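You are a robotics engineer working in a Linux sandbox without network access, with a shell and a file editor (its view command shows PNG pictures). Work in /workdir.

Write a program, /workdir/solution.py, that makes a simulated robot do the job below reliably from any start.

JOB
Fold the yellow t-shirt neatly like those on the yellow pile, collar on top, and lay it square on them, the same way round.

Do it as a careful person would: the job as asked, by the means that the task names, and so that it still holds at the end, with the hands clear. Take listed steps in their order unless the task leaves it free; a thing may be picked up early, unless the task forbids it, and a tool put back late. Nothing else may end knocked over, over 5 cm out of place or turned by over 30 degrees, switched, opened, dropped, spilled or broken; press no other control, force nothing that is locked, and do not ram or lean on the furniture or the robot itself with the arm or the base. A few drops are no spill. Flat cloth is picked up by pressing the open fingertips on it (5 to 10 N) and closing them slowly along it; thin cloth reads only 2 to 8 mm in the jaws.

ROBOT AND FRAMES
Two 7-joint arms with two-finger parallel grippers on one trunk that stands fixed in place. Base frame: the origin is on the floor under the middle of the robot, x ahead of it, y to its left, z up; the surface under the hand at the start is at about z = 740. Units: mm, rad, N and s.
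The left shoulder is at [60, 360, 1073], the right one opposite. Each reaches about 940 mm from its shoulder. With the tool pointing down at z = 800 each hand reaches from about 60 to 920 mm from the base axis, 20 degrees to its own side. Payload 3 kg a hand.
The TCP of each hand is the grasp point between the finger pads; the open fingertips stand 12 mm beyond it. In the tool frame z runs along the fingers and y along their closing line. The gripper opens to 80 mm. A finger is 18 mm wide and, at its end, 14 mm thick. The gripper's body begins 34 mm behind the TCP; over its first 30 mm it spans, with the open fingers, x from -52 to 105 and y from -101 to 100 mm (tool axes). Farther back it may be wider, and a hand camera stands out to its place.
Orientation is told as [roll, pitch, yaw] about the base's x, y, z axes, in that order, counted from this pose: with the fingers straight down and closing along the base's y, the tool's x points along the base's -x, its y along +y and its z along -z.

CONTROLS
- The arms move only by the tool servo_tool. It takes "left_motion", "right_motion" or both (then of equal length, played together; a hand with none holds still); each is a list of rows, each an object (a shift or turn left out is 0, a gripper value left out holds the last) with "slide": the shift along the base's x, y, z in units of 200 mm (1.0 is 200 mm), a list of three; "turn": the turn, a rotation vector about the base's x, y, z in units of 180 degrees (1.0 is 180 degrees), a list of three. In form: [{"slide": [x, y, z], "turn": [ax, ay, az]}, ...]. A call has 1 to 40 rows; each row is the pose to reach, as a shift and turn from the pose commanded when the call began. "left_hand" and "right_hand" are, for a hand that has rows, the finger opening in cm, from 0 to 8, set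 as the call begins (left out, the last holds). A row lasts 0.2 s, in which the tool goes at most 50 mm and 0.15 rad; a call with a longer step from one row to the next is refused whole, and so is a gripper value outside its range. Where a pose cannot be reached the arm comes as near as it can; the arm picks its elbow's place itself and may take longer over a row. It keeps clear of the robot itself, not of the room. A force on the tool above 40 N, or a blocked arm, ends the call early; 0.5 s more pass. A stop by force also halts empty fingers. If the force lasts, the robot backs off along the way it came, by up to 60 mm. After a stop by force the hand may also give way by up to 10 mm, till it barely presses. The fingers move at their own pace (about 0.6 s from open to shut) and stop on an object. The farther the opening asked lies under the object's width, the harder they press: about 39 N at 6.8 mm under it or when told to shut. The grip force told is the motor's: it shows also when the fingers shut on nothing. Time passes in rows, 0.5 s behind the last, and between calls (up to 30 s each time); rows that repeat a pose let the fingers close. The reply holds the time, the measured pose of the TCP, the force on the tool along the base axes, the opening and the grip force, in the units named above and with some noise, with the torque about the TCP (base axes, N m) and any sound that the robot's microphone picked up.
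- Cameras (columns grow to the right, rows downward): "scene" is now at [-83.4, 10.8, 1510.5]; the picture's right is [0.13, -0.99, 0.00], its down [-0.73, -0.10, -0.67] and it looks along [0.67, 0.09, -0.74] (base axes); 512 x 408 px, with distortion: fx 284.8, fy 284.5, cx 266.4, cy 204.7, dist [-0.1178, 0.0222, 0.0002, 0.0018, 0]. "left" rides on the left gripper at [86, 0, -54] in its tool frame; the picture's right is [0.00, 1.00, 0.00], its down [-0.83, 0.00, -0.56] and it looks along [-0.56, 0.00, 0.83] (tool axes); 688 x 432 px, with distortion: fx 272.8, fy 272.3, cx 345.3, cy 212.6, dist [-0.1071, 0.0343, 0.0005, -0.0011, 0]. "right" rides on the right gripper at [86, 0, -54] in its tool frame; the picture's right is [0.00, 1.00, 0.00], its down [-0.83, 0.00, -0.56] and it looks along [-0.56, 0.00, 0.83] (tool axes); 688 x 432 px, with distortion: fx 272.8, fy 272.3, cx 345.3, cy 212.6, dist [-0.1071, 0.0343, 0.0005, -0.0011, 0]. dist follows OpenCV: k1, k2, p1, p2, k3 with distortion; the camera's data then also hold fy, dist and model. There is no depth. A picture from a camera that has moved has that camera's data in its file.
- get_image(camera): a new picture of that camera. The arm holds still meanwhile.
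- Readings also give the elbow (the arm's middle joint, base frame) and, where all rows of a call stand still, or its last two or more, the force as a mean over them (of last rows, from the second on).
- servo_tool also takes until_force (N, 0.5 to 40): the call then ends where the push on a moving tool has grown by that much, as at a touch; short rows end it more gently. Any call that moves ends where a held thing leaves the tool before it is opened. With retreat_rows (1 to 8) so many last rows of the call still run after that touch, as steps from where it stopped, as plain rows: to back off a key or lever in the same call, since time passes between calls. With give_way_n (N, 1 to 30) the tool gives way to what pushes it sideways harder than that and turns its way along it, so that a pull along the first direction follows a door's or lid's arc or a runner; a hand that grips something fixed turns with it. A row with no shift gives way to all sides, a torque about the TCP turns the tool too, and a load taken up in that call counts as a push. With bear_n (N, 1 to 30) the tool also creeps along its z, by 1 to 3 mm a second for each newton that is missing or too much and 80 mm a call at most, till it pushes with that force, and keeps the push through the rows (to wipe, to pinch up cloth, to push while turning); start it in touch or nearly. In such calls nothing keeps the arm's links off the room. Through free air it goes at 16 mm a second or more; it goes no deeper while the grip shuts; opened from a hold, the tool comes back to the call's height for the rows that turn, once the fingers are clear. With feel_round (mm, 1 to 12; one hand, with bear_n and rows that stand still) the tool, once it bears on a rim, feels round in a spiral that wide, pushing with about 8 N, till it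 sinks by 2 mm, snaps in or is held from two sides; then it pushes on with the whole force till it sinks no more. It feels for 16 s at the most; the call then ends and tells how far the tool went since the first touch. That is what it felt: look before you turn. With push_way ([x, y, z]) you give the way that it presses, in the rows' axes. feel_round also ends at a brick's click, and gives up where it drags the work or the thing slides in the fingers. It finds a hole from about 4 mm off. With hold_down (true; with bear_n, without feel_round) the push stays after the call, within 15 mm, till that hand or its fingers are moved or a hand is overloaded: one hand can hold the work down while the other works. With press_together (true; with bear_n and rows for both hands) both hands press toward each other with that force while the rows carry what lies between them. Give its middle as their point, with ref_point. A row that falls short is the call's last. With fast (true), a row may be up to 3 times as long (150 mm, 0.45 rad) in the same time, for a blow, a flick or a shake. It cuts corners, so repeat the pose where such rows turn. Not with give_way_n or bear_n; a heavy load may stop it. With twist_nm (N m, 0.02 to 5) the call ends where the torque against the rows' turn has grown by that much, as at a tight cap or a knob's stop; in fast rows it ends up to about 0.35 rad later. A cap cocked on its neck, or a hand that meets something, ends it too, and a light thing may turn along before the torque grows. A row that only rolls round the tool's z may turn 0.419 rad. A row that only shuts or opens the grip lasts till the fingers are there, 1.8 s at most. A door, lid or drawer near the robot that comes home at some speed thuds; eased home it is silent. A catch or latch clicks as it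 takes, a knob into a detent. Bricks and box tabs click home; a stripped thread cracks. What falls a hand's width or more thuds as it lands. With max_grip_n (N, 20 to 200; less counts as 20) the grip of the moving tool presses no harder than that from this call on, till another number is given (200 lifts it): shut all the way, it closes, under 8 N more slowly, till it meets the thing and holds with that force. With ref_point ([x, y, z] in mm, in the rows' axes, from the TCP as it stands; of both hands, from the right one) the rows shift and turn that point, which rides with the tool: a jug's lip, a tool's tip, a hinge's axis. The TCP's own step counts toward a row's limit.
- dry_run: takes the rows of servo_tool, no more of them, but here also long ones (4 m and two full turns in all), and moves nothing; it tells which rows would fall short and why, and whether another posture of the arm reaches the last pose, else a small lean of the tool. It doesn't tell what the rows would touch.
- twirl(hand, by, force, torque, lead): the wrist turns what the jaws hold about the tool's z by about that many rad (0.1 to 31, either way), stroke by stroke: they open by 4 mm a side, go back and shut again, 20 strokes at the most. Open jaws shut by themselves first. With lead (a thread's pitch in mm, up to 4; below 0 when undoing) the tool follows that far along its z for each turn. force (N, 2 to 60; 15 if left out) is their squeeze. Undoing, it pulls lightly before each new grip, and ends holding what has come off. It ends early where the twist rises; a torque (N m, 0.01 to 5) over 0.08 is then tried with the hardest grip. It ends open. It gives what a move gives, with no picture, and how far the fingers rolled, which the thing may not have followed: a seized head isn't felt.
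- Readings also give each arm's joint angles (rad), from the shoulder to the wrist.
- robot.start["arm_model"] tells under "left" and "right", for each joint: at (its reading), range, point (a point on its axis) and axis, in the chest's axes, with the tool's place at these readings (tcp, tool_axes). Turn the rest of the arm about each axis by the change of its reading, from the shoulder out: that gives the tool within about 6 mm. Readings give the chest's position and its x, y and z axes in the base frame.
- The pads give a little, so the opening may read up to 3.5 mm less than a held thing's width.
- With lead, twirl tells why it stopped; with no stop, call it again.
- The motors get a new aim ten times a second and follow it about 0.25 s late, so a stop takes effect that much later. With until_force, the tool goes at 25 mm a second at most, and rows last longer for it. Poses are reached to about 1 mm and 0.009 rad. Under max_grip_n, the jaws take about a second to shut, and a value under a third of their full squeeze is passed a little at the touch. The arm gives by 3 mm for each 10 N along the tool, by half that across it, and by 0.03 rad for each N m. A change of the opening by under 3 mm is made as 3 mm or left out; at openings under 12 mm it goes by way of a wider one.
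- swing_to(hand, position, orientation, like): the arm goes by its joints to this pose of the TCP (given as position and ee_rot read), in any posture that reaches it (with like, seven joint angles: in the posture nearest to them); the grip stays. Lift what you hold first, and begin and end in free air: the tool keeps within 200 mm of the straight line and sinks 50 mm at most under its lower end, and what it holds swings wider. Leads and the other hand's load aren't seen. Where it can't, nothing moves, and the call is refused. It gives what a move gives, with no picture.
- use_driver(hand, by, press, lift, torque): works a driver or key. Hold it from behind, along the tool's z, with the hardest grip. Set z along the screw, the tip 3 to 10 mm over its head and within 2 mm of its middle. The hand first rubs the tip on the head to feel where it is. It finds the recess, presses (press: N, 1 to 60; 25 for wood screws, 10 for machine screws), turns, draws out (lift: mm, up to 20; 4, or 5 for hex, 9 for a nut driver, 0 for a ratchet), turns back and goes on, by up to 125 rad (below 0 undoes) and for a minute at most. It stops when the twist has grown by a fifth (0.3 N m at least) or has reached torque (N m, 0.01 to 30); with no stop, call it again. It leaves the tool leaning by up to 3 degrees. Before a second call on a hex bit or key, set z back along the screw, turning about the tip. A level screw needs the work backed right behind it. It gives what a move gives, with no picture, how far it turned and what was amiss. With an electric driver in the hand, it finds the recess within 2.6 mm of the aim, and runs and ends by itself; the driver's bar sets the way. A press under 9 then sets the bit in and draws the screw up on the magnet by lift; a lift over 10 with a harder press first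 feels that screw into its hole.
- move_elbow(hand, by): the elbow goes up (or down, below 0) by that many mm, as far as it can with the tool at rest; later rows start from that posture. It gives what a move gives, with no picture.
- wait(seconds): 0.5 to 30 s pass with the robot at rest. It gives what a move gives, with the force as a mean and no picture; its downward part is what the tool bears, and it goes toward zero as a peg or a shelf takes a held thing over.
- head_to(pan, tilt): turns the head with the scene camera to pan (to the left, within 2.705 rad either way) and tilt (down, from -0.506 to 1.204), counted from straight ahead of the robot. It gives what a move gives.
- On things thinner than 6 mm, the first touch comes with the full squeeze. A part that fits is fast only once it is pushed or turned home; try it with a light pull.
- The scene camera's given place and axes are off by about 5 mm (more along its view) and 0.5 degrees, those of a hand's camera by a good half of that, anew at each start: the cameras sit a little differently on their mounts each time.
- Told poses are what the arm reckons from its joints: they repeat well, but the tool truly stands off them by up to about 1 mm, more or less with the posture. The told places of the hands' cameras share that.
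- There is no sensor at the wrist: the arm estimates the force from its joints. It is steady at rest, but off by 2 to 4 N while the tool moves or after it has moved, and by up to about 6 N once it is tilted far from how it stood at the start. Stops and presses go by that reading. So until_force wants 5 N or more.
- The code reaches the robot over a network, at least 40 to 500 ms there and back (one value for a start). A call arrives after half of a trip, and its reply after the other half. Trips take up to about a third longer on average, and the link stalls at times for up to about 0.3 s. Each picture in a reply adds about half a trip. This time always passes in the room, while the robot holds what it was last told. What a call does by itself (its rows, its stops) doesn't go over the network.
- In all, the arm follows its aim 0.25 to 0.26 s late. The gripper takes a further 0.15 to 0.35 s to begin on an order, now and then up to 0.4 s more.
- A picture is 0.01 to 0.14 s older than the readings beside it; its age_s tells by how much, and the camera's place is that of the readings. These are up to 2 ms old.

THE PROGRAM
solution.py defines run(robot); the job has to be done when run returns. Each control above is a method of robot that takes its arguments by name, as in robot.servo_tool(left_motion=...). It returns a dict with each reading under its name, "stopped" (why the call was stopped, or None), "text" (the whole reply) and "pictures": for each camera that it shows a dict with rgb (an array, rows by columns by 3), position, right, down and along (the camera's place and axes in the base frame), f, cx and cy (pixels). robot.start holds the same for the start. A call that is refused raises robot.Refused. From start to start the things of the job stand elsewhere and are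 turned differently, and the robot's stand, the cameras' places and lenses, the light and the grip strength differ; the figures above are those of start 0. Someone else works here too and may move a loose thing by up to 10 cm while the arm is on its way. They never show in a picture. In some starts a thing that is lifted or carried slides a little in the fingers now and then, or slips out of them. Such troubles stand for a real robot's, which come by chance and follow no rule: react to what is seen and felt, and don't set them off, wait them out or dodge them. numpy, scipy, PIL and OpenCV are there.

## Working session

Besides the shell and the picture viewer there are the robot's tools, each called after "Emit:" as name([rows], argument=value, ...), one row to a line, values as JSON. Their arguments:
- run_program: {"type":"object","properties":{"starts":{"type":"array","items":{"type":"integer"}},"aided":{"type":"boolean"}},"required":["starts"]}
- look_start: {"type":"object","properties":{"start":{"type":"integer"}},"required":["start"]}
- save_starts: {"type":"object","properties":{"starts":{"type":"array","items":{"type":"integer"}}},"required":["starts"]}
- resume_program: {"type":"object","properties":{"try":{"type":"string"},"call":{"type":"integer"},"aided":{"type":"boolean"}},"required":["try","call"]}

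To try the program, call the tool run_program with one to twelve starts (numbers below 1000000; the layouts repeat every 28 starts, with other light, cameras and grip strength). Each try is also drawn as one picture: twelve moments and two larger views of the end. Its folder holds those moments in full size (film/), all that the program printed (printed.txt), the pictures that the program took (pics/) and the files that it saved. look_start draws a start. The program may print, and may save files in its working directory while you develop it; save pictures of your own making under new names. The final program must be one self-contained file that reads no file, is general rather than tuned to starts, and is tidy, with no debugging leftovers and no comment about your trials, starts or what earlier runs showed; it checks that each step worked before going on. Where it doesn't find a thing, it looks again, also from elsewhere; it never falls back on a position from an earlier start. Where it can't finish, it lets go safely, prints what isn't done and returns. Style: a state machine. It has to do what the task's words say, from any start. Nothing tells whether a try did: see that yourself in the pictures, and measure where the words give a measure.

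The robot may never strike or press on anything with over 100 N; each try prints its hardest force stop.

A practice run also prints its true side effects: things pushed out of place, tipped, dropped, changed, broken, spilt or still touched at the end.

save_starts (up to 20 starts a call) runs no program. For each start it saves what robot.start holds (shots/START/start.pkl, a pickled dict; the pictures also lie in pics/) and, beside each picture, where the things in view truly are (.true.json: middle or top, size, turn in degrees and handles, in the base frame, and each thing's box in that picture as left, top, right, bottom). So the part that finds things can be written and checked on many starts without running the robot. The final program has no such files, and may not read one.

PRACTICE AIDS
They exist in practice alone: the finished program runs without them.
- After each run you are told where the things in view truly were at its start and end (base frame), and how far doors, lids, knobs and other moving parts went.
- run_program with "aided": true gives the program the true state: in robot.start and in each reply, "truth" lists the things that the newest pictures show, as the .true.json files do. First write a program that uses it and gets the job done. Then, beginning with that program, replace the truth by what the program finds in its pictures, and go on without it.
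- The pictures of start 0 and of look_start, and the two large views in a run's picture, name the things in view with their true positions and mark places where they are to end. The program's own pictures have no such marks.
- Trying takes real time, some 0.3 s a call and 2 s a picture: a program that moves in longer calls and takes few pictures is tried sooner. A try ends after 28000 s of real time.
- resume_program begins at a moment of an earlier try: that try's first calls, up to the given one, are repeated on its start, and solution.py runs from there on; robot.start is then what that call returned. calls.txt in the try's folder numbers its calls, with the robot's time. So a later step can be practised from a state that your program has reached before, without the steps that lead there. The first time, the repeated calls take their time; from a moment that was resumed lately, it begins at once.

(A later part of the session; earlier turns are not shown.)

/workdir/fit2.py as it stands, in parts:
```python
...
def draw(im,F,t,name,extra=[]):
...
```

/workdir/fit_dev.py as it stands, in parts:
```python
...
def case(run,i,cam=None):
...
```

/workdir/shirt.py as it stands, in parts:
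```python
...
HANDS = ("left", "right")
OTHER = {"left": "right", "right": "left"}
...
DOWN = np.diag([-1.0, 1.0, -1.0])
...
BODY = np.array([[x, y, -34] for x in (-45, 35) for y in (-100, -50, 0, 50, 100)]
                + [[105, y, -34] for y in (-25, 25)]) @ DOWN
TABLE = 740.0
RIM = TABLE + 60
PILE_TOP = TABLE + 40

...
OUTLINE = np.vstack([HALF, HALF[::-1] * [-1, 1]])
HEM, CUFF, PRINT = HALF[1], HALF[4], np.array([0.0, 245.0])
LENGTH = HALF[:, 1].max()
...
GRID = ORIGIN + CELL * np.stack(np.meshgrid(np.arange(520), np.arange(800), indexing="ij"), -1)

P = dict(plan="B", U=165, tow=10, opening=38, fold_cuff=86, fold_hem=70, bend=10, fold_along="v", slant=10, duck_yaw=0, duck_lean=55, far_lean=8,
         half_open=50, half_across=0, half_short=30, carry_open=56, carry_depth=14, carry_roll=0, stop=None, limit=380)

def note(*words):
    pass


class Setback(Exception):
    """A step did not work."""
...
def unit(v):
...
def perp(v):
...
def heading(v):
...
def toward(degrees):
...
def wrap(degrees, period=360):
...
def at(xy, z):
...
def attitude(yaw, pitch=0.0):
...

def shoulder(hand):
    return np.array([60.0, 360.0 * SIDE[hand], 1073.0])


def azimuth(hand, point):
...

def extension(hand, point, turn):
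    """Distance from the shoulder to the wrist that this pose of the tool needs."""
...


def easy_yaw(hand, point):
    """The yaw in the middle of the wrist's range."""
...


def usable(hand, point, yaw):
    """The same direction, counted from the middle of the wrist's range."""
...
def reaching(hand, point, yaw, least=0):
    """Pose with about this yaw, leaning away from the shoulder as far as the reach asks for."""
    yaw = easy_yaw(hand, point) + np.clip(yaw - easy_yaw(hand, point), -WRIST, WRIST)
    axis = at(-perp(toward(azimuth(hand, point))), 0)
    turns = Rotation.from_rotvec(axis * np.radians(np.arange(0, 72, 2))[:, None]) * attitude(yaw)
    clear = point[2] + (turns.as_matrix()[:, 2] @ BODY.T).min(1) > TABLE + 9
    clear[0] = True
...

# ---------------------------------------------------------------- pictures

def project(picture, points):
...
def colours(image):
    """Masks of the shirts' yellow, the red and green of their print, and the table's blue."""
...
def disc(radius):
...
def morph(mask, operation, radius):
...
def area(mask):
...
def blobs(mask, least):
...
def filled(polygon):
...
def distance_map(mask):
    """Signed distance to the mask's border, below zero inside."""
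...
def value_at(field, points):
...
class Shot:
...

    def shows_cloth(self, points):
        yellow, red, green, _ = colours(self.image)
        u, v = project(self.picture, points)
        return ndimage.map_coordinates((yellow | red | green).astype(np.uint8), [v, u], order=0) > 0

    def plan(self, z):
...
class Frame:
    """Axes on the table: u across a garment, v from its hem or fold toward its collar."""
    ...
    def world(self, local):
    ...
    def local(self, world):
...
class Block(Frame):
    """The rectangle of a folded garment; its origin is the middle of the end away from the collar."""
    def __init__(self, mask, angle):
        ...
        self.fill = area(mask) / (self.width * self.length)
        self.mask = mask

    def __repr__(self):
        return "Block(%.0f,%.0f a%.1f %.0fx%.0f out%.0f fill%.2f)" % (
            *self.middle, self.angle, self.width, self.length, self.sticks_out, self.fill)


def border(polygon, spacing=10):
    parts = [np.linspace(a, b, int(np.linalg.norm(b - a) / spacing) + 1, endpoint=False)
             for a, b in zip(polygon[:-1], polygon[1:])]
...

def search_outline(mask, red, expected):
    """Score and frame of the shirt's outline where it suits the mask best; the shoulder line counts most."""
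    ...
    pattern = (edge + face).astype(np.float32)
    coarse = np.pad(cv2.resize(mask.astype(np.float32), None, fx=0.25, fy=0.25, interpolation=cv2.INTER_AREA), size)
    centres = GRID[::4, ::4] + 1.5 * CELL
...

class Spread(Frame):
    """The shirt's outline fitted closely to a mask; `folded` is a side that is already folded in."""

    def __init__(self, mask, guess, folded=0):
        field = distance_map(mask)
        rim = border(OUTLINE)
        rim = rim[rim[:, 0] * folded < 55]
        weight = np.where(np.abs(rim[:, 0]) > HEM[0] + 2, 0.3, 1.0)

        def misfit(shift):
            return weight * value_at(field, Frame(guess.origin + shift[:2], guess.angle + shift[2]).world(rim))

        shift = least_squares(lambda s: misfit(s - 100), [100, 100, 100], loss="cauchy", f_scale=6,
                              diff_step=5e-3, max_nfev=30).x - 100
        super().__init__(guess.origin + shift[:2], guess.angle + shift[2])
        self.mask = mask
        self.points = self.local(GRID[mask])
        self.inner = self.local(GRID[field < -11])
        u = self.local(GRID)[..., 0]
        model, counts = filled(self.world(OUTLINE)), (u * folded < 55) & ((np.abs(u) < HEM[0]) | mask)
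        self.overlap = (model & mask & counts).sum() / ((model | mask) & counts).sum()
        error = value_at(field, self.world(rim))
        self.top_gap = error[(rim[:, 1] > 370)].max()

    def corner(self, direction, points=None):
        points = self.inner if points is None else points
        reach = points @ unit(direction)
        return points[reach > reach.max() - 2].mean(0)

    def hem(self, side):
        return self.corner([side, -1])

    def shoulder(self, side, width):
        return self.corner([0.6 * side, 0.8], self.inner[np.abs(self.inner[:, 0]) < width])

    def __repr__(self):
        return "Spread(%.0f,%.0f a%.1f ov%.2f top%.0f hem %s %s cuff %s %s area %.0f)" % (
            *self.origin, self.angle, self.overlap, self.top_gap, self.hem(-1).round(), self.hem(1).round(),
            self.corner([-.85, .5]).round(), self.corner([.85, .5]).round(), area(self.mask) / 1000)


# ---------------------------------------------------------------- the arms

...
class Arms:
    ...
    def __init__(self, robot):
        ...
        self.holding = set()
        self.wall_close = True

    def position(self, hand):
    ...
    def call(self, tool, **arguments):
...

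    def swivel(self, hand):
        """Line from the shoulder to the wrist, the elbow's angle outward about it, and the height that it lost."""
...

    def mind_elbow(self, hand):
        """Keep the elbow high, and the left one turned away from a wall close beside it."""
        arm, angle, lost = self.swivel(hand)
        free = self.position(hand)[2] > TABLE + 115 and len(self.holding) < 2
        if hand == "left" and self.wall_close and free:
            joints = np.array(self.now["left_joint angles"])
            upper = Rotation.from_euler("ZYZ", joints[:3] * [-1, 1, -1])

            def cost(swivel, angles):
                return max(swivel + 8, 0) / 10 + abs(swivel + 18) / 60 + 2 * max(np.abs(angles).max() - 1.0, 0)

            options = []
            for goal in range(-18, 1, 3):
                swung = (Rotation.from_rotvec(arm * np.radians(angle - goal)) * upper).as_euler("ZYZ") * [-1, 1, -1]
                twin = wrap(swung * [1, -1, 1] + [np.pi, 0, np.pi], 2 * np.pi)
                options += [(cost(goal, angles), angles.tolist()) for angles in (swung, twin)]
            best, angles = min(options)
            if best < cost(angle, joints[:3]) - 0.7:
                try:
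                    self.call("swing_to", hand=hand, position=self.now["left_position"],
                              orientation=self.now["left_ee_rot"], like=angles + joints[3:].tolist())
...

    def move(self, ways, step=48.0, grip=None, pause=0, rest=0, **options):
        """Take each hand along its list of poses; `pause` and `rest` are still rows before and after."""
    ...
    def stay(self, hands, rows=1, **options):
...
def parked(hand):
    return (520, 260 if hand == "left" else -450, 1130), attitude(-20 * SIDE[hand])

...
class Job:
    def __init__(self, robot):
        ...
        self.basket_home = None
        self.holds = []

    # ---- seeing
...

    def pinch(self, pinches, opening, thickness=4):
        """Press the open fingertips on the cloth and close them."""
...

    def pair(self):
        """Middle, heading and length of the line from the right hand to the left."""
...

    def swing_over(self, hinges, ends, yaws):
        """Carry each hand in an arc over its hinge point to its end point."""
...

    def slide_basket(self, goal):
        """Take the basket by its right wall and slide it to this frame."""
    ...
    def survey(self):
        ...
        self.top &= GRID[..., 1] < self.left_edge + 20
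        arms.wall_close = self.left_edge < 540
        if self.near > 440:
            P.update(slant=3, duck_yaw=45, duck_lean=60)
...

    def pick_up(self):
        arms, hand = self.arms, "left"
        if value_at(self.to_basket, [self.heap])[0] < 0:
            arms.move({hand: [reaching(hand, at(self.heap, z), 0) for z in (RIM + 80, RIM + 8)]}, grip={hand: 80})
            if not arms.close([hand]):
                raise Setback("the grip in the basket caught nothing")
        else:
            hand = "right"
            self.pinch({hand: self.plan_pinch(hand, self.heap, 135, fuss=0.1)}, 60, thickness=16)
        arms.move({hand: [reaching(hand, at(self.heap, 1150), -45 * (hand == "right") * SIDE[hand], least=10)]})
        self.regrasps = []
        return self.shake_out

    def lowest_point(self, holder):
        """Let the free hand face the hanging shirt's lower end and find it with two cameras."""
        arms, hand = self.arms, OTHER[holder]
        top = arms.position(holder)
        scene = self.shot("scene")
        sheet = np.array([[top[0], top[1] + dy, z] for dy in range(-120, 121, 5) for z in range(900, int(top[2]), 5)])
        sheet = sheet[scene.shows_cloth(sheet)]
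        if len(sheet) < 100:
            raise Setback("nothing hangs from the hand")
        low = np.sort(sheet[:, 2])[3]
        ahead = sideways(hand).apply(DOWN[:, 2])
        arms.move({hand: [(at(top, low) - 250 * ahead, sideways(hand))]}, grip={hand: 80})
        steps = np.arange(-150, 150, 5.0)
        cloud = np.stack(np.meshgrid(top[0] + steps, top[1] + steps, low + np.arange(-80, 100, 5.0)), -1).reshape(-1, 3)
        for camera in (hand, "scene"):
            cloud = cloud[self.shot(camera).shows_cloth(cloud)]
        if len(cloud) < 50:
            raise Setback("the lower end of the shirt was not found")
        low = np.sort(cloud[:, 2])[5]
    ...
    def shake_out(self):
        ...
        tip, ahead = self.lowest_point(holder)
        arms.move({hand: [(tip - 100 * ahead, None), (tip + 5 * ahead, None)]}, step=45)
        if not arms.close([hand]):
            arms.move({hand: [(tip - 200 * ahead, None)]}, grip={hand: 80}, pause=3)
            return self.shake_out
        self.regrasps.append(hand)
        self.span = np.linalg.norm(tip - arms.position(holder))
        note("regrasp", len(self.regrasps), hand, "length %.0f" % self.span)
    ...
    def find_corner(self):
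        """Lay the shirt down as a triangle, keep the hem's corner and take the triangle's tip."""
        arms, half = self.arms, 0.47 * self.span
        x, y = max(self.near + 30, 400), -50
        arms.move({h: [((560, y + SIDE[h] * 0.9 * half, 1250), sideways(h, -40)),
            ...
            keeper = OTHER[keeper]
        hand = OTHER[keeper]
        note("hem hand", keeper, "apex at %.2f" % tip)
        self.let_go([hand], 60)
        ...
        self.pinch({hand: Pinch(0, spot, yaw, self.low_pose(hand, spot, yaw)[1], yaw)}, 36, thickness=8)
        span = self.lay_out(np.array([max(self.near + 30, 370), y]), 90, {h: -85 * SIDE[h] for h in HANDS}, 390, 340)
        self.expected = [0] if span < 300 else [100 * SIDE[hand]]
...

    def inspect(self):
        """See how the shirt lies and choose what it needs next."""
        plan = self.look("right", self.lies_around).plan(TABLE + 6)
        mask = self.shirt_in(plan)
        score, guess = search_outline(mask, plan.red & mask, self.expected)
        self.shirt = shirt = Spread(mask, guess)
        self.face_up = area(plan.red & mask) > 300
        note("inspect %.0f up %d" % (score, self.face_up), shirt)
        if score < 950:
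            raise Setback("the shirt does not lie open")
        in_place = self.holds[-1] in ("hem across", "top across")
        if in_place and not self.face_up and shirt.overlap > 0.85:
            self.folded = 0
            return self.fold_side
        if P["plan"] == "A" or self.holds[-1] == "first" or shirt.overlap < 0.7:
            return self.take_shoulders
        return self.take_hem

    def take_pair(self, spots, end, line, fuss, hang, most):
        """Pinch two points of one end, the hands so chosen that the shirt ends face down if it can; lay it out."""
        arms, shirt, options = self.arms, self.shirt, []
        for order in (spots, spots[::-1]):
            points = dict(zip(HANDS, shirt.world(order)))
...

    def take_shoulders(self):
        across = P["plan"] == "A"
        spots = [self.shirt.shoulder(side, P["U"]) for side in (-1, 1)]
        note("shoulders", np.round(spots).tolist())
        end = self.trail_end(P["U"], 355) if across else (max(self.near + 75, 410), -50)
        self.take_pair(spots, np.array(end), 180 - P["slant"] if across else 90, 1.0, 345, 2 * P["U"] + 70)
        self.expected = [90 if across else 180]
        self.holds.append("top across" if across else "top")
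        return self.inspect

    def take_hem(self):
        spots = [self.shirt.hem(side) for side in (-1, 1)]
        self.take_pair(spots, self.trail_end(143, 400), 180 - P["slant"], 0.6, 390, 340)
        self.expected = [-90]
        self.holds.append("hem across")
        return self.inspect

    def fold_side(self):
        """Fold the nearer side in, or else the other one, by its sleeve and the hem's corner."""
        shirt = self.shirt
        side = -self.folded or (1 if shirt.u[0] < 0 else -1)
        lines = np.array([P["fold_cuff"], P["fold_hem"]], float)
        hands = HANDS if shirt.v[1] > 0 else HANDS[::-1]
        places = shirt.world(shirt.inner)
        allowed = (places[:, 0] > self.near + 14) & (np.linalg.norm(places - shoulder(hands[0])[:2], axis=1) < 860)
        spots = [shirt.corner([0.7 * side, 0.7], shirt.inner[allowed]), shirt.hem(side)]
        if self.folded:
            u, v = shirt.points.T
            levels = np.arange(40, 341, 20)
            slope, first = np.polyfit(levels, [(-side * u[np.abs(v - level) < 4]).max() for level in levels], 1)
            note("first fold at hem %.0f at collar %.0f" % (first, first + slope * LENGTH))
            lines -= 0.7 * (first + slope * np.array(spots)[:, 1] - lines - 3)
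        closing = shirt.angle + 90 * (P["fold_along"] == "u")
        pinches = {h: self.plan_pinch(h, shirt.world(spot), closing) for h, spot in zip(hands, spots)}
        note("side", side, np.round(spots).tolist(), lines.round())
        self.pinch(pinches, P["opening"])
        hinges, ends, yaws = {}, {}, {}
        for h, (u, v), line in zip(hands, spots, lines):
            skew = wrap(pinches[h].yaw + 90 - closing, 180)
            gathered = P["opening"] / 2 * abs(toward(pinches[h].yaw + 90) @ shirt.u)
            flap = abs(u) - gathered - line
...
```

View /workdir/v/a.png

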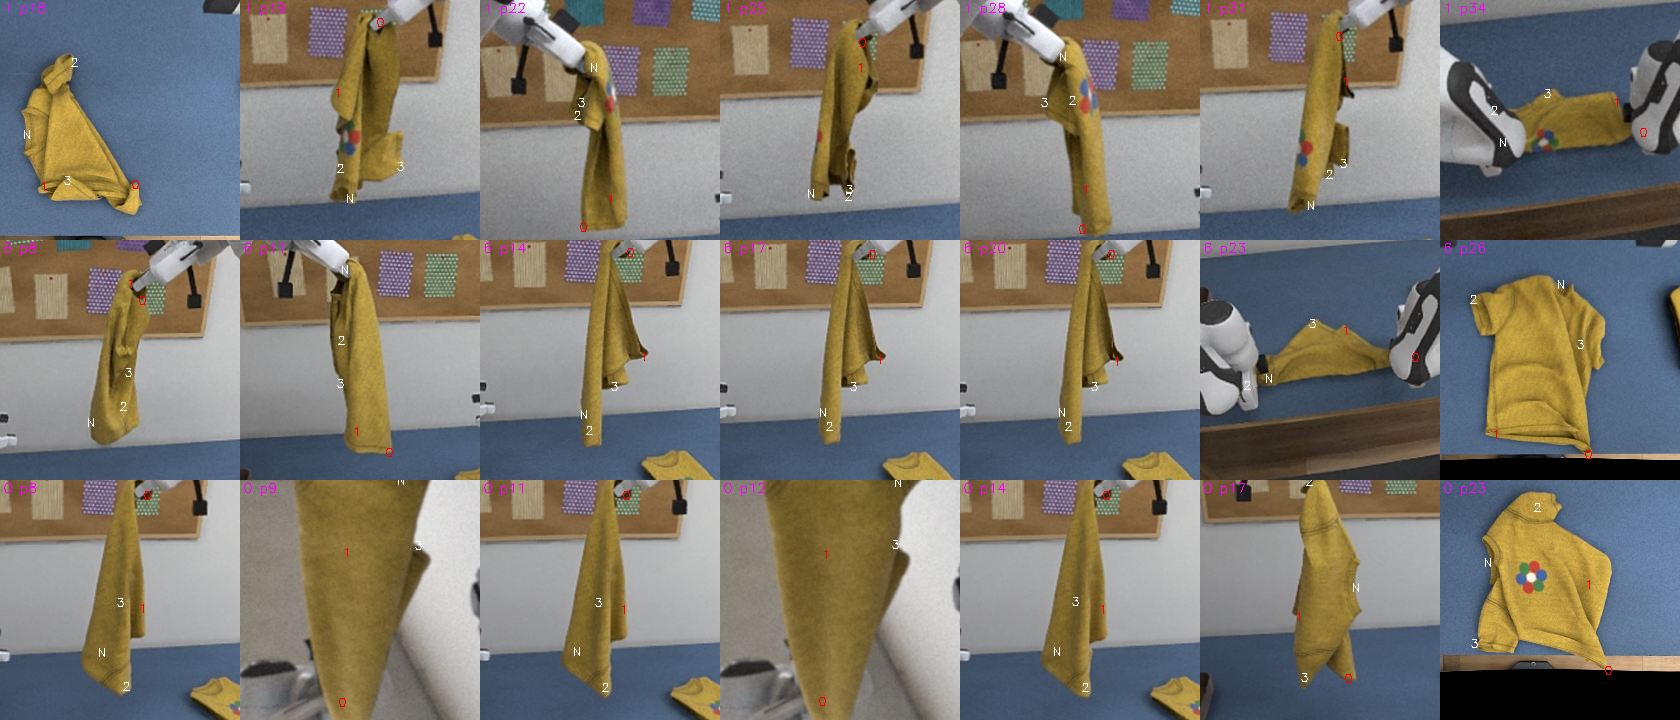

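```bash
cd /workdir && cp shirt.py shirt_011.py && python - <<'E'
s=open('shirt.py').read()
def sub(old,new,count=1):
    global s
    assert s.count(old)>=1,old
    s=s.replace(old,new) if count==0 else s.replace(old,new,count)
def between(a,b,new):
    global s
    i=s.index(a); j=s.index(b,i) if b else len(s)
    s=s[:i]+new+s[j:]

between('P = dict(','\n\n\ndef note','''P = dict(U=150, tow=10, opening=38, fold_open=34, fold_cuff=92, fold_hem=77, bend=10, drop=26, lean=0, exit=0, pat=1,
         slant=10, duck_yaw=0, duck_lean=55, far_lean=8,
         half_open=56, half_across=1, half_short=140, half_lean=0, half_drop=38,
         carry_open=56, carry_depth=14, carry_tilt=10, carry_lean=30, stop=None, limit=380)''')
sub('PILE_TOP = TABLE + 40','PILE_TOP = TABLE + 41')
sub('''def shoulder(hand):''','''def tilt(way, degrees):
    """The turn that makes the fingers point toward this heading by so many degrees."""
    return Rotation.from_rotvec(np.multiply.outer(np.radians(degrees), at(-perp(toward(way)), 0)))


def shoulder(hand):''')
sub('''    axis = at(-perp(toward(azimuth(hand, point))), 0)
    turns = Rotation.from_rotvec(axis * np.radians(np.arange(0, 72, 2))[:, None]) * attitude(yaw)
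''','''    turns = tilt(azimuth(hand, point), np.arange(0, 72, 2)) * attitude(yaw)
''')
sub('''# ---------------------------------------------------------------- pictures
''','''def leaning(hand, point, yaw, way, most):
    """Pose with the fingers pointing toward `way` by up to `most` degrees, as far as reach and table allow."""
    point, upright = reaching(hand, point, yaw)
    for degrees in np.arange(most, 0, -3):
        turn = tilt(way, degrees) * upright
        if 360 < extension(hand, point, turn) < 700 and point[2] + turn.apply(BODY)[:, 2].min() > TABLE + 14:
            return point, turn
    return point, upright


# ---------------------------------------------------------------- pictures
''')
sub('''    def shows_cloth(self, points):
        yellow, red, green, _ = colours(self.image)
        u, v = project(self.picture, points)
        return ndimage.map_coordinates((yellow | red | green).astype(np.uint8), [v, u], order=0) > 0
''','''    def shows_cloth(self, points, except_for=None):
        """Which of these points lie on cloth in the picture; the hull of `except_for` does not count."""
        yellow, red, green, _ = colours(self.image)
        cloth = (yellow | red | green).astype(np.uint8)
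        if except_for is not None:
            pixels = np.column_stack(project(self.picture, except_for)).astype(np.int32)
            cv2.fillConvexPoly(cloth, cv2.convexHull(pixels), 0)
        return ndimage.map_coordinates(cloth, project(self.picture, points)[::-1], order=0) > 0
''')
sub('''        self.mask = mask

    def __repr__(self):
        return "Block''','''        self.mask = mask

    def box(self, margin):
        """Corners of the pile that stands on this rectangle."""
        return np.array([at(self.world([u * (self.width / 2 + margin), self.length / 2 + v * (self.length / 2 + margin)]), z)
                         for u in (-1, 1) for v in (-1, 1) for z in (TABLE, PILE_TOP)])

    def __repr__(self):
        return "Block''')
# outline search: what hangs over the table's edge is unknown
sub('def search_outline(mask, red, expected):','def search_outline(mask, red, expected, unknown):')
sub('''    coarse = np.pad(cv2.resize(mask.astype(np.float32), None''','''    cover = np.maximum(mask, 0.5 * (unknown & morph(mask, cv2.MORPH_DILATE, 30)))
    coarse = np.pad(cv2.resize(cover.astype(np.float32), None''')
between('class Spread(Frame):','# ---------------------------------------------------------------- the arms','''class Spread(Frame):
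    """The shirt's outline fitted closely to a mask."""

    def __init__(self, mask, guess):
        field = distance_map(mask)
        rim = border(OUTLINE)
        weight = np.where(np.abs(rim[:, 0]) > HEM[0] + 2, 0.3, 1.0)

        def misfit(shift):
            return weight * value_at(field, Frame(guess.origin + shift[:2], guess.angle + shift[2]).world(rim))

        shift = least_squares(lambda s: misfit(s - 100), [100, 100, 100], loss="cauchy", f_scale=6,
                              diff_step=5e-3, max_nfev=30).x - 100
        super().__init__(guess.origin + shift[:2], guess.angle + shift[2])
        model = filled(self.world(OUTLINE))
        counts = (np.abs(self.local(GRID)[..., 0]) < HEM[0]) | mask
        self.overlap = (model & mask & counts).sum() / ((model | mask) & counts).sum()
        self.top_gap = value_at(field, self.world(rim[rim[:, 1] > 370])).max()
        self.see(mask)

    def see(self, mask):
        self.mask = mask
        self.points = self.local(GRID[mask])
        self.inner = self.local(GRID[distance_map(mask) < -11])

    def centre_on_collar(self):
        """Lay the v axis from the middle of the hem through the middle of the collar."""
        u, v = self.points.T
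        tips = [self.corner([0.35 * side, 1], self.points[(side * u > 15) & (side * u < 85)]) for side in (-1, 1)]
        collar = self.world(np.mean(tips, 0))
        hem = self.world([(self.edge(1, 70) - self.edge(-1, 70)) / 2, 0])
        note("collar tips", np.round(tips).tolist())
        super().__init__(hem, heading(collar - hem))
        self.see(self.mask)

    def edge(self, side, level):
        """How far the cloth reaches to one side at this level."""
        u, v = self.points.T
        return np.max(side * u[np.abs(v - level) < 4], initial=0)

    def corner(self, direction, points=None):
        points = self.inner if points is None else points
        reach = points @ unit(direction)
        return points[reach > reach.max() - 2].mean(0)

    def hem(self, side):
        return self.corner([side, -1])

    def shoulder(self, side, width):
        return self.corner([0.6 * side, 0.8], self.inner[np.abs(self.inner[:, 0]) < width])

    def __repr__(self):
        return "Spread(%.0f,%.0f a%.1f ov%.2f top%.0f hem %s %s cuff %s %s area %.0f)" % (
            *self.origin, self.angle, self.overlap, self.top_gap, self.hem(-1).round(), self.hem(1).round(),
            self.corner([-.85, .5]).round(), self.corner([.85, .5]).round(), area(self.mask) / 1000)


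def squareness(mask):
    """For each cell, how unlike a long-sided square corner the mask is around it."""
    shares = [cv2.filter2D(mask.astype(np.float32), -1, disc(r) / disc(r).sum(), borderType=cv2.BORDER_CONSTANT)
              for r in (45, 130)]
    return np.abs(shares[0] - 0.42) + 2 * np.abs(shares[1] - 0.30)


''')
between('    def swivel(self, hand):','    def move(self, ways','''    def mind_elbow(self, hand):
        """Keep the elbow high, and the left one in line with its shoulder, away from the wall beside it."""
        joints = np.array(self.now[hand + "_joint angles"])
        free = self.position(hand)[2] > TABLE + 115 and len(self.holding) < 2
        if hand == "left" and free and joints[1] < 0.7 and abs(joints[0] - joints[2]) > self.left_play:
            joints[[0, 2]] = joints[[0, 2]].mean()
            try:
                self.call("swing_to", hand=hand, position=self.now["left_position"],
                          orientation=self.now["left_ee_rot"], like=joints.tolist())
                return
            except self.robot.Refused:
                note("swing refused")
        arm = unit(wrist(hand, self.position(hand), self.turn(hand)))
        elbow = np.array(self.now[hand + "_elbow"]) - shoulder(hand)
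        elbow -= arm * (elbow @ arm)
        up = unit([0, 0, 1] - arm * arm[2])
        if unit(elbow) @ up < np.cos(np.radians(30)):
            self.call("move_elbow", hand=hand, by=float(0.8 * (np.linalg.norm(elbow) * up[2] - elbow[2])))

''')
sub('        self.wall_close = True\n','        self.left_play = 0.45\n')
sub('        arms.wall_close = self.left_edge < 540\n','        arms.left_play = np.interp(self.left_edge, [470, 570], [0.45, 1.1])\n')
between('def extension(hand','def easy_yaw','''def wrist(hand, point, turn):
    """Where the wrist stands for this pose of the tool, seen from the shoulder."""
    along = turn.apply(DOWN[:, 2])
    arm = np.asarray(point) - 207 * along - shoulder(hand)
    return arm - 88 * unit(arm - along * (arm @ along))


def extension(hand, point, turn):
    return np.linalg.norm(wrist(hand, point, turn))


''')
sub('return (520, 260 if hand == "left" else -450, 1130)','return (580, 270 if hand == "left" else -450, 1130)')
sub('''        self.holds = []
''','''        self.hem_hands, self.regrasps, self.misses = set(), [], 0
        self.holds, self.expected = [], []
''')
between('    def pinch(self, pinches','    def pair(self):','''    def pinch(self, pinches, opening, thickness=4, scoop=None, floor=TABLE):
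        """Press the open fingertips on the cloth and close them; a hand that misses tries again, wider."""
        arms, ways = self.arms, {}
        for hand, pinch in pinches.items():
            note("pinch", hand, np.round(pinch.point), "cost %.0f yaw %.0f pitch %d end %.0f" % (pinch.cost, *pinch[2:]))
            ways[hand] = [reaching(hand, at(pinch.point, floor + 170), pinch.yaw)]
        for extra in (0, 12, 24):
            for hand in ways:
                turn = attitude(pinches[hand].yaw, pinches[hand].pitch)
                turn = turn if scoop is None else tilt(scoop, P["carry_tilt"]) * turn
                ways[hand] += [(at(pinches[hand].point, floor + z), turn) for z in (90, 34 + thickness, 15 + thickness)]
            arms.move(ways, grip={h: min(opening + extra, 80) for h in ways})
            for _ in range(4):
                arms.stay(ways, rows=4, bear_n=8)
                if all(arms.now[h + "_wrist_force"][2] > 4 for h in ways):
                    break
            if arms.close(ways, bear_n=8):
                return
            ways = {h: [(arms.position(h) + [0, 0, 50], None)] for h in ways if h not in arms.holding}
            note("missed", list(ways))
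            arms.move(ways)
            ways = {h: [] for h in ways}
        raise Setback("a pinch caught nothing")

    def let_go(self, hands, opening=36, away=(0, 0)):
        arms = self.arms
        ways = {h: [(arms.position(h) + at(away, up), None) for up in (35, 110)] for h in hands}
        arms.move(ways, grip={h: opening for h in hands}, pause=4)

    def pat(self, frame, spots, z):
        """Press the cloth flat at these spots with the right hand's fingertips."""
        yaw = min(usable("right", frame.origin, frame.angle + np.array([0, 180])),
                  key=lambda yaw: abs(yaw - easy_yaw("right", frame.origin)))
        self.arms.move({"right": [reaching("right", at(frame.world(spots[0]), z + 100), yaw)]}, grip={"right": 24})
        self.arms.move({"right": [reaching("right", at(frame.world(spot), z + up), yaw)
                                  for spot in spots for up in (50, 50, 0, 0, 0, 50)]}, step=30)

''')
between('    def swing_over(self','    def slide_basket','''    def swing_over(self, ends, yaws, rises, lean):
        """Carry each hand in an arc to its end point, the fingers trailing more and more."""
        arms, ways = self.arms, {}
        for hand, end in ends.items():
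            start, first = arms.position(hand), arms.yaw(hand)
            ways[hand] = []
            for t in np.linspace(0, 1, 11)[1:]:
                across = (1 - np.cos(np.pi * t)) / 2
                point = start + (end - start) * across
                point[2] = max(point[2], TABLE + 15 + rises[hand] * np.sin(np.pi * t))
                ways[hand].append((point, first + (yaws[hand] - first) * across, across))
            back = heading(start - end)
            final = (leaning(hand, end, yaws[hand], back, lean)[1] * reaching(hand, end, yaws[hand])[1].inv()).magnitude()
            note("lean", hand, "%.0f" % np.degrees(final))
            ways[hand] = [leaning(hand, point, yaw, back, np.degrees(final) * across) for point, yaw, across in ways[hand]]
        arms.move(ways, step=30, rest=1)

''')
between('    def pick_up(self):','    def lowest_point','''    def pick_up(self):
        """Lift the shirt out of the basket."""
        arms, hand = self.arms, "left"
        arms.move({hand: [reaching(hand, at(self.heap, z), 0) for z in (RIM + 80, RIM + 8 - 12 * self.misses)]},
                  grip={hand: 80})
        if not arms.close([hand]):
            self.misses = (self.misses + 1) % 3
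            raise Setback("the grip in the basket caught nothing")
        arms.move({hand: [reaching(hand, at(self.heap, 1150), 0, least=10)]})
        self.regrasps, self.hem_hands, self.misses = [], set(), 0
        return self.shake_out

    def pick_corner(self):
        """Lift the shirt off the table by the point that looks most like a corner of its hem."""
        mask = self.shirt.mask
        depth = distance_map(mask)
        rim = (depth < -11) & (depth > -15) & (GRID[..., 0] > self.near + 25)
        points, costs = GRID[rim], 300 * squareness(mask)[rim]
        costs += np.maximum(np.min([np.linalg.norm(points - shoulder(h)[:2], axis=1) for h in HANDS], 0) - 780, 0)
        costs += np.maximum(50 - value_at(distance_map(self.pile.mask), points), 0)
        spot = points[costs.argmin()]
        inward = heading(GRID[mask][np.linalg.norm(GRID[mask] - spot, axis=1) < 60].mean(0) - spot)
        pinches = {h: self.plan_pinch(h, spot, inward, 0.3) for h in HANDS}
        hand = min(HANDS, key=lambda h: pinches[h].cost + 40 * (h == "left"))
        self.arms.move({OTHER[hand]: [parked(OTHER[hand])]})
        self.pinch({hand: pinches[hand]}, 44, thickness=12)
        self.arms.move({hand: [reaching(hand, at(spot, 1150), pinches[hand].yaw, least=10)]})
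        self.regrasps, self.hem_hands = [hand], {hand}
        return self.shake_out

''')
sub('''        sheet = sheet[scene.shows_cloth(sheet)]''','''        sheet = sheet[scene.shows_cloth(sheet, self.pile.box(25))]''')
sub('''        for camera in (hand, "scene"):
            cloud = cloud[self.shot(camera).shows_cloth(cloud)]
''','''        cloud = cloud[self.shot(hand).shows_cloth(cloud)]
        cloud = cloud[self.shot("scene").shows_cloth(cloud, self.pile.box(25))]
''')
sub('''        arms.move({hand: [(tip - 100 * ahead, None), (tip + 5 * ahead, None)]}, step=45)
        if not arms.close([hand]):
            arms.move({hand: [(tip - 200 * ahead, None)]}, grip={hand: 80}, pause=3)
            return self.shake_out
        self.regrasps.append(hand)
''','''        tip[2] += 12 * self.misses
        arms.move({hand: [(tip - 100 * ahead, None), (tip + (8 + 6 * min(self.misses, 2)) * ahead, None)]}, step=45)
        if not arms.close([hand]):
            arms.move({hand: [(tip - 200 * ahead, None)]}, grip={hand: 80}, pause=3)
            self.misses = (self.misses + 1) % 5
            if self.misses:
                return self.shake_out
            raise Setback("the lower end of the shirt could not be caught")
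        self.misses = 0
        self.regrasps.append(hand)
        self.hem_hands = {self.regrasps[0]}
''')
sub('''        arms, half = self.arms, 0.47 * self.span''','''        arms, half = self.arms, 0.46 * self.span''')
sub('''        x, y = max(self.near + 30, 400), -50''','''        x, y = max(self.near + 30, 420), -50''')
sub('''        hand = OTHER[keeper]
        note("hem hand"''','''        hand, self.hem_hands = OTHER[keeper], {keeper}
        note("hem hand"''')
sub('''np.array([max(self.near + 30, 370), y])''','''np.array([np.clip(self.near + 60, 420, 500), y])''')
between('    def inspect(self):','    def take_pair','''    def inspect(self):
        """See how the shirt lies and choose what it needs next."""
        plan = self.look("right", self.lies_around).plan(TABLE + 6)
        mask = self.shirt_in(plan)
        score, guess = search_outline(mask, plan.red & mask, self.expected, ~self.top)
        self.shirt = shirt = Spread(mask, guess)
        self.face_up = area(plan.red & mask) > 300
        note("inspect %.0f up %d" % (score, self.face_up), shirt)
        if score < 950 or len(self.holds) > 6:
            self.holds = []
            return self.pick_corner
        last = self.holds[-1] if self.holds else "first"
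        flat = shirt.overlap > 0.9 and shirt.top_gap < 24
        if last == "hem" and flat and not self.face_up and abs(wrap(shirt.angle + 97)) < 25:
            shirt.centre_on_collar()
            self.folded = 0
            return self.fold_side
        if last == "first" or shirt.overlap < 0.7 or last == "hem" and not flat:
            return self.take_shoulders
        return self.take_hem

''')
between('    def take_shoulders(self):',None,'''    def take_shoulders(self):
        spots = [self.shirt.shoulder(side, P["U"]) for side in (-1, 1)]
        note("shoulders", np.round(spots).tolist())
        self.hem_hands = set()
        self.holds.append("shoulders")
        self.take_pair(spots, np.array([max(self.near + 70, 420), -50]), 90, 1.0, 345, 2 * P["U"] + 70)
        self.expected = [180]
        return self.inspect

    def take_hem(self):
        spots = [self.shirt.hem(side) for side in (-1, 1)]
        self.hem_hands = set(HANDS)
        self.holds.append("hem")
        self.take_pair(spots, self.trail_end(143, 400), 180 - P["slant"], 0.6, 390, 340)
        self.expected = [-90]
        return self.inspect

    def fold_side(self):
        """Fold the nearer side in, or else the other one, by the hem's corner and the sleeve."""
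        shirt, opening = self.shirt, P["fold_open"]
        side = -self.folded or (1 if shirt.u[0] < 0 else -1)
        lines = np.array([P["fold_hem"], P["fold_cuff"]], float)
        places = shirt.world(shirt.inner)
        allowed = (places[:, 0] > self.near + 14) & (np.linalg.norm(places - shoulder("right")[:2], axis=1) < 860)
        spots = [shirt.hem(side), shirt.corner([0.8 * side, 0.6], shirt.inner[allowed])]
        if self.folded:
            levels = np.arange(40, 341, 20)
            slope, first = np.polyfit(levels, [shirt.edge(self.folded, level) for level in levels], 1)
            note("first fold at hem %.0f at 320 %.0f" % (first, first + slope * 320))
            lines -= 0.4 * (first + slope * np.array(spots)[:, 1] - lines)
        closing = shirt.angle + 90
        pinches = {h: self.plan_pinch(h, shirt.world(spot), closing, 2.0) for h, spot in zip(HANDS, spots)}
        note("side", side, np.round(spots).tolist(), lines.round())
        self.hem_hands = {"left"}
        self.pinch(pinches, opening)
        ends, yaws, rises = {}, {}, {}
        for h, (u, v), line in zip(HANDS, spots, lines):
            flap = abs(u) - opening / 2 - line
            ends[h] = at(shirt.world([side * (line - flap + P["bend"]), v]), TABLE + P["drop"] + 5 * abs(self.folded))
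            yaws[h] = pinches[h].yaw - wrap(pinches[h].yaw + 90 - closing, 180)
            rises[h] = 0.85 * (abs(u) - line)
        self.swing_over(ends, yaws, rises, P["lean"])
        self.let_go(HANDS, 24, -side * P["exit"] * shirt.u)
        plan = self.look("right", shirt.world([0, LENGTH / 2]), 420).plan(TABLE + 8)
        if P["pat"]:
            u, v = shirt.local(ends["right"])
            self.pat(shirt, [(u - side * 15, v - 25), (u - side * 15, v + 5), (u + side * 12, v - 10)], TABLE + 22)
            plan = self.look("right", shirt.world([0, LENGTH / 2]), 420).plan(TABLE + 8)
        shirt.see(self.shirt_in(plan))
        note("edges", [round(shirt.edge(s, v)) for s in (-1, 1) for v in (30, 200, 320, 370)])
        if self.folded:
            self.strip = Block(shirt.mask, shirt.angle)
            note("strip", self.strip)
            return self.fold_in_half
        self.folded = side
        return self.fold_side

    def fold_in_half(self):
        strip, hand = self.strip, "right"
        end = strip.world([0, strip.length - P["half_short"]])
        if P["half_across"]:
            pinch = self.plan_pinch(hand, strip.world([0, 22]), strip.angle + 90, 2.0, end)
            self.pinch({hand: pinch}, P["half_open"], thickness=10)
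        else:
            pinch = self.plan_pinch(hand, strip.world([0, 12]), strip.angle, 2.0, end)
            self.pinch({hand: pinch}, P["half_open"], thickness=12, scoop=strip.angle)
        self.swing_over({hand: at(end, TABLE + P["half_drop"])}, {hand: pinch.end_yaw},
                        {hand: 125 if P["half_across"] else 150}, P["half_lean"])
        self.let_go([hand], 44, 20 * strip.v)
        shot = self.look(hand, strip.world([0, 0.75 * strip.length]), 360)
        self.packet = Block(self.shirt_in(shot.plan(TABLE + 16)), strip.angle)
        self.upper_length = strip.length - strip.local(self.packet.origin)[1]
        note("packet", self.packet, "collar half %.0f" % self.upper_length)
        return self.stack

    def stack(self):
        arms, packet, hand = self.arms, self.packet, "right"
        self.pile = pile = self.measure_pile(self.look(hand, self.pile.middle, 400), self.pile.middle)
        note("pile", pile)
        depth = P["carry_depth"]
        pinch = self.plan_pinch(hand, packet.world([0, depth]), packet.angle, 3.0,
                                pile.world([0, depth]), wrap(pile.angle - packet.angle + 180))
        self.hem_hands = set()
        self.pinch({hand: pinch}, P["carry_open"], thickness=22, scoop=packet.angle)
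        hang = packet.length - depth
        arms.move({hand: [reaching(hand, at(packet.world([0, along * hang]), TABLE + 15 + up * hang), pinch.yaw)
                          for along, up in ((0.15, 0.35), (0.4, 0.75), (0.75, 1.0), (0.8, 1.4))]}, step=30)
        self.shot("scene")
        yaw = pinch.yaw + wrap(pile.angle - packet.angle + 180)
        end = (pile.length - self.upper_length - 10) / 2 + 4

        def pose(along, z, lean=0):
            return leaning(hand, at(pile.world([0, along]), z), yaw, pile.angle, lean)

        arms.move({hand: [pose(pile.length + 25, PILE_TOP + hang + 45)]}, step=30, rest=4)
        self.shot("scene")
        arms.move({hand: [pose(pile.length + 15, PILE_TOP + hang - 5), pose(end + 45, PILE_TOP + 65, P["carry_lean"]),
                          pose(end, PILE_TOP + 32, P["carry_lean"])]}, step=20, rest=1)
        self.let_go([hand], 40, -20 * pile.v)
        for again in (0, 1):
            plan = self.look(hand, pile.middle, 360).plan(PILE_TOP + 12)
            mask = min(blobs(plan.cloth, 20000), key=lambda m: np.linalg.norm(GRID[m].mean(0) - pile.middle))
            note("result", Block(mask, pile.angle))
            if not again:
                self.pat(pile, [(0, 25), (-45, 30), (45, 30), (30, 120), (-30, 120), (-30, 170), (30, 170)], PILE_TOP + 26)
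        return self.return_basket

    def return_basket(self):
        if P["stop"] == "basket":
            return None
        self.measure_basket(self.look("left", self.basket.origin - [0, 60], 420), self.basket.origin)
        self.slide_basket(self.basket_home)
        return None

    def recover(self):
        """Bring the hands up; go on with the shirt if one still holds it, else look for it."""
        arms = self.arms
        if len(arms.holding) == 2:
            arms.stay(["left"], rows=4, grip={"left": 60})
        arms.move({h: [(arms.position(h) + [0, 0, 12], None)] for h in HANDS})
        arms.move({h: [reaching(h, at(arms.position(h), max(arms.position(h)[2], 1000)), arms.yaw(h), least=15)]
                   for h in HANDS}, grip={h: 60 for h in HANDS if h not in arms.holding}, pause=3)
        self.holds, self.expected = [], []
        if arms.holding:
            self.regrasps = list(arms.holding & self.hem_hands)
            return self.shake_out
        if self.basket_home is None:
            return self.survey
        mask = self.shirt_in(self.look("right", (self.near + 280, -100), 520).plan(TABLE + 15))
        self.lies_around = GRID[mask].mean(0)
        return self.inspect


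def run(robot):
    job = Job(robot)
    state, setbacks = job.survey, 0
    while state and job.arms.now["time"] < P["limit"] and setbacks < 5:
        note("STATE", state.__name__)
        try:
            state = state()
        except Setback as trouble:
            note("SETBACK", trouble)
            state, setbacks = job.recover, setbacks + 1
        if state and state.__name__ == P["stop"]:
            break
''')
open('shirt.py','w').write(s)
E
cat hybrid.py
```

```text
"""Dev: real (or mock) arms, imagined shirt."""
import inspect,numpy as np,shirt as S
def caller(): return [f.function for f in inspect.stack(0)]
def install(angle,face):
    W=dict(F=None,up=face)
    S.Arms.has_cloth=lambda s,h:s.now[h+'_finger_gap']<30
    real_close=S.Arms.close
    def close(s,hands,**k):
        if k: s.move({h:[(s.position(h)+[0,0,5],None)] for h in hands})
        return real_close(s,hands)
    S.Arms.close=close
    J=S.Job; real_shot=J.shot; real_lay=J.lay_out; real_pinch=J.pinch
    rect=lambda w,a,b:np.array([[-w,a],[w,a],[w,b],[-w,b]],float)
    class Fake:
        def __init__(s,job): s.job=job; s.c=caller()
        def shows_cloth(s,p):
            t=s.job.arms.position(min(s.job.arms.holding)); L=440 if s.job.regrasps else 250
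            return (np.linalg.norm(p[:,:2]-t[:2],axis=1)<30)&(p[:,2]>t[2]-L)
        def plan(s,z):
            j=s.job; s.red=np.zeros(S.GRID.shape[:2],bool); F=W['F']
            if 'find_corner' in s.c:
                if len(j.arms.holding)==2: W['ends']=[j.arms.position(h)[:2] for h in S.HANDS]
                l,r=W['ends']; s.cloth=S.filled([l,r,r*.6+l*.4+[230,0]])
            elif 'inspect' in s.c or 'recover' in s.c:
                if F is None: F=S.Frame((450,-50),0)
                s.cloth=S.filled(F.world(S.OUTLINE))
                if W['up']: s.red=S.filled(F.world(rect(40,230,260)))
            elif 'fold_side' in s.c:
                o=S.OUTLINE.copy()
                if j.folded: o[:,0]=np.clip(o[:,0],-85,85)
                else: side=1 if F.u[0]<0 else -1; o[:,0]=side*np.minimum(o[:,0]*side,85)
                s.cloth=S.filled(F.world(o))
            elif 'fold_in_half' in s.c: s.cloth=S.filled(F.world(rect(85,195,410)))
            return s
    def shot(s,cam):
        c=caller()
        if any(n in c for n in('survey','make_room','return_basket','stack')) and cam!='scene': return real_shot(s,cam)
        return Fake(s)
    def pinch(s,pinches,*a,**k):
        if W['F'] is not None:
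            for h,p in pinches.items(): W[h]=W['F'].local(p.point)
        return real_pinch(s,pinches,*a,**k)
    def lay(s,end,line,*a):
        r=real_lay(s,end,line,*a); drag=90 if line>135 else 180
        if 'find_corner' in caller():
            W['F']=S.Frame(end+[150,-180],angle) if angle>50 else S.Frame(end+[150,180],angle) if angle<-50 else S.Frame(end-[10,0],angle)
            if abs(angle)>50: W['F']=S.Frame(end+[205,0]-165*S.toward(angle),angle)
        else:
            v=(W['left'][1]+W['right'][1])/2; a=drag if v>200 else drag+180
            W['F']=F=S.Frame(end-v*S.toward(a),a)
            if np.sign(F.u@S.toward(line))!=np.sign(W['left'][0]): W['up']=not W['up']
        return r
    def pick_up(s):
        s.arms.move({'left':[S.reaching('left',S.at(s.heap,960),0)]}); s.arms.close(['left']); s.regrasps=[]
        return s.shake_out
    real_t=J.tighten; J.tighten=lambda s,most:real_t(s,most-(45 if 'take_pair' in caller() else 0))
    J.shot=shot; J.lay_out=lay; J.pinch=pinch; J.pick_up=pick_up
```

```bash
cd /workdir && sed -i 's/shares\[0\] - 0.42) + 2 \* np.abs(shares\[1\] - 0.30)/shares[0] - 0.45) + 2 * np.abs(shares[1] - 0.31)/' shirt.py && sed -i 's/def shows_cloth(s,p):/def shows_cloth(s,p,*a):/' hybrid.py && cat > fit3.py <<'E'
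import sys,re,glob,numpy as np,cv2
import shirt as S
from shirt import *
from fit_dev import case
from fit2 import draw
from vis import sheet,save
def inspections(run):
    pic=-1;near=0;k=0
    for l in open(f'runs/{run}/log.txt'):
        if l.startswith('  PIC'): pic=int(l.split()[1])
        if l.startswith('# near'): near=float(l.split()[2])
        if l.startswith('# inspect'): yield k,pic,near; k+=1
if __name__=='__main__':
    ims=[]
    for d in sorted(glob.glob(f'runs/{sys.argv[1]}_start*')):
        run=d[5:]
        for k,pic,near in inspections(run):
            if k>int(sys.argv[2]) and not run.endswith('t1'): continue
            plan,m,t=case(run,pic); top=GRID[...,0]>near+3; m=m&top
            sc,g=search_outline(m,plan.red&m,[],~top); F=Spread(m,g)
            oc=np.array(t['own_corners'])[:,:2]; ta=heading((oc[2]+oc[3])/2+np.array(t['neck'][:2])-oc[0]-oc[1])
            depth=distance_map(m); rim=(depth<-11)&(depth>-15)&(GRID[...,0]>near+25); c=GRID[rim][squareness(m)[rim].argmin()]
            ims.append(draw(plan.image,F,t,'%s p%d e%.0f s%.0f o%.2f'%(run.split('start')[1],pic,wrap(F.angle-ta),sc,F.overlap),[c]))
    save('v/a.png',sheet(ims,7))
E
python fit3.py 011 0; for a in "0 20 1 A" "22 90 1 B" "16 90 1 B"; do python mock.py $a 2>&1 | tail -12; done
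```

```text
  File "/workdir/shirt.py", line 890, in find_corner
    self.pinch({hand: Pinch(0, spot, yaw, self.low_pose(hand, spot, yaw)[1], yaw)}, 36, thickness=8)
    ~~~~~~~~~~^^^^^^^^^^^^^^^^^^^^^^^^^^^^^^^^^^^^^^^^^^^^^^^^^^^^^^^^^^^^^^^^^^^^^^^^^^^^^^^^^^^^^^
  File "/workdir/hybrid.py", line 42, in pinch
    return real_pinch(s,pinches,*a,**k)
  File "/workdir/shirt.py", line 623, in pinch
    if all(arms.now[h + "_wrist_force"][2] > 4 for h in ways):
       ~~~^^^^^^^^^^^^^^^^^^^^^^^^^^^^^^^^^^^^^^^^^^^^^^^^^^^
  File "/workdir/shirt.py", line 623, in <genexpr>
    if all(arms.now[h + "_wrist_force"][2] > 4 for h in ways):
           ~~~~~~~~^^^^^^^^^^^^^^^^^^^^
KeyError: 'left_wrist_force'
  File "/workdir/shirt.py", line 890, in find_corner
    self.pinch({hand: Pinch(0, spot, yaw, self.low_pose(hand, spot, yaw)[1], yaw)}, 36, thickness=8)
    ~~~~~~~~~~^^^^^^^^^^^^^^^^^^^^^^^^^^^^^^^^^^^^^^^^^^^^^^^^^^^^^^^^^^^^^^^^^^^^^^^^^^^^^^^^^^^^^^
  File "/workdir/hybrid.py", line 42, in pinch
    return real_pinch(s,pinches,*a,**k)
  File "/workdir/shirt.py", line 623, in pinch
    if all(arms.now[h + "_wrist_force"][2] > 4 for h in ways):
       ~~~^^^^^^^^^^^^^^^^^^^^^^^^^^^^^^^^^^^^^^^^^^^^^^^^^^^
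  File "/workdir/shirt.py", line 623, in <genexpr>
    if all(arms.now[h + "_wrist_force"][2] > 4 for h in ways):
           ~~~~~~~~^^^^^^^^^^^^^^^^^^^^
KeyError: 'left_wrist_force'
  File "/workdir/shirt.py", line 890, in find_corner
    self.pinch({hand: Pinch(0, spot, yaw, self.low_pose(hand, spot, yaw)[1], yaw)}, 36, thickness=8)
    ~~~~~~~~~~^^^^^^^^^^^^^^^^^^^^^^^^^^^^^^^^^^^^^^^^^^^^^^^^^^^^^^^^^^^^^^^^^^^^^^^^^^^^^^^^^^^^^^
  File "/workdir/hybrid.py", line 42, in pinch
    return real_pinch(s,pinches,*a,**k)
  File "/workdir/shirt.py", line 623, in pinch
    if all(arms.now[h + "_wrist_force"][2] > 4 for h in ways):
       ~~~^^^^^^^^^^^^^^^^^^^^^^^^^^^^^^^^^^^^^^^^^^^^^^^^^^^
  File "/workdir/shirt.py", line 623, in <genexpr>
    if all(arms.now[h + "_wrist_force"][2] > 4 for h in ways):
           ~~~~~~~~^^^^^^^^^^^^^^^^^^^^
KeyError: 'left_wrist_force'
```

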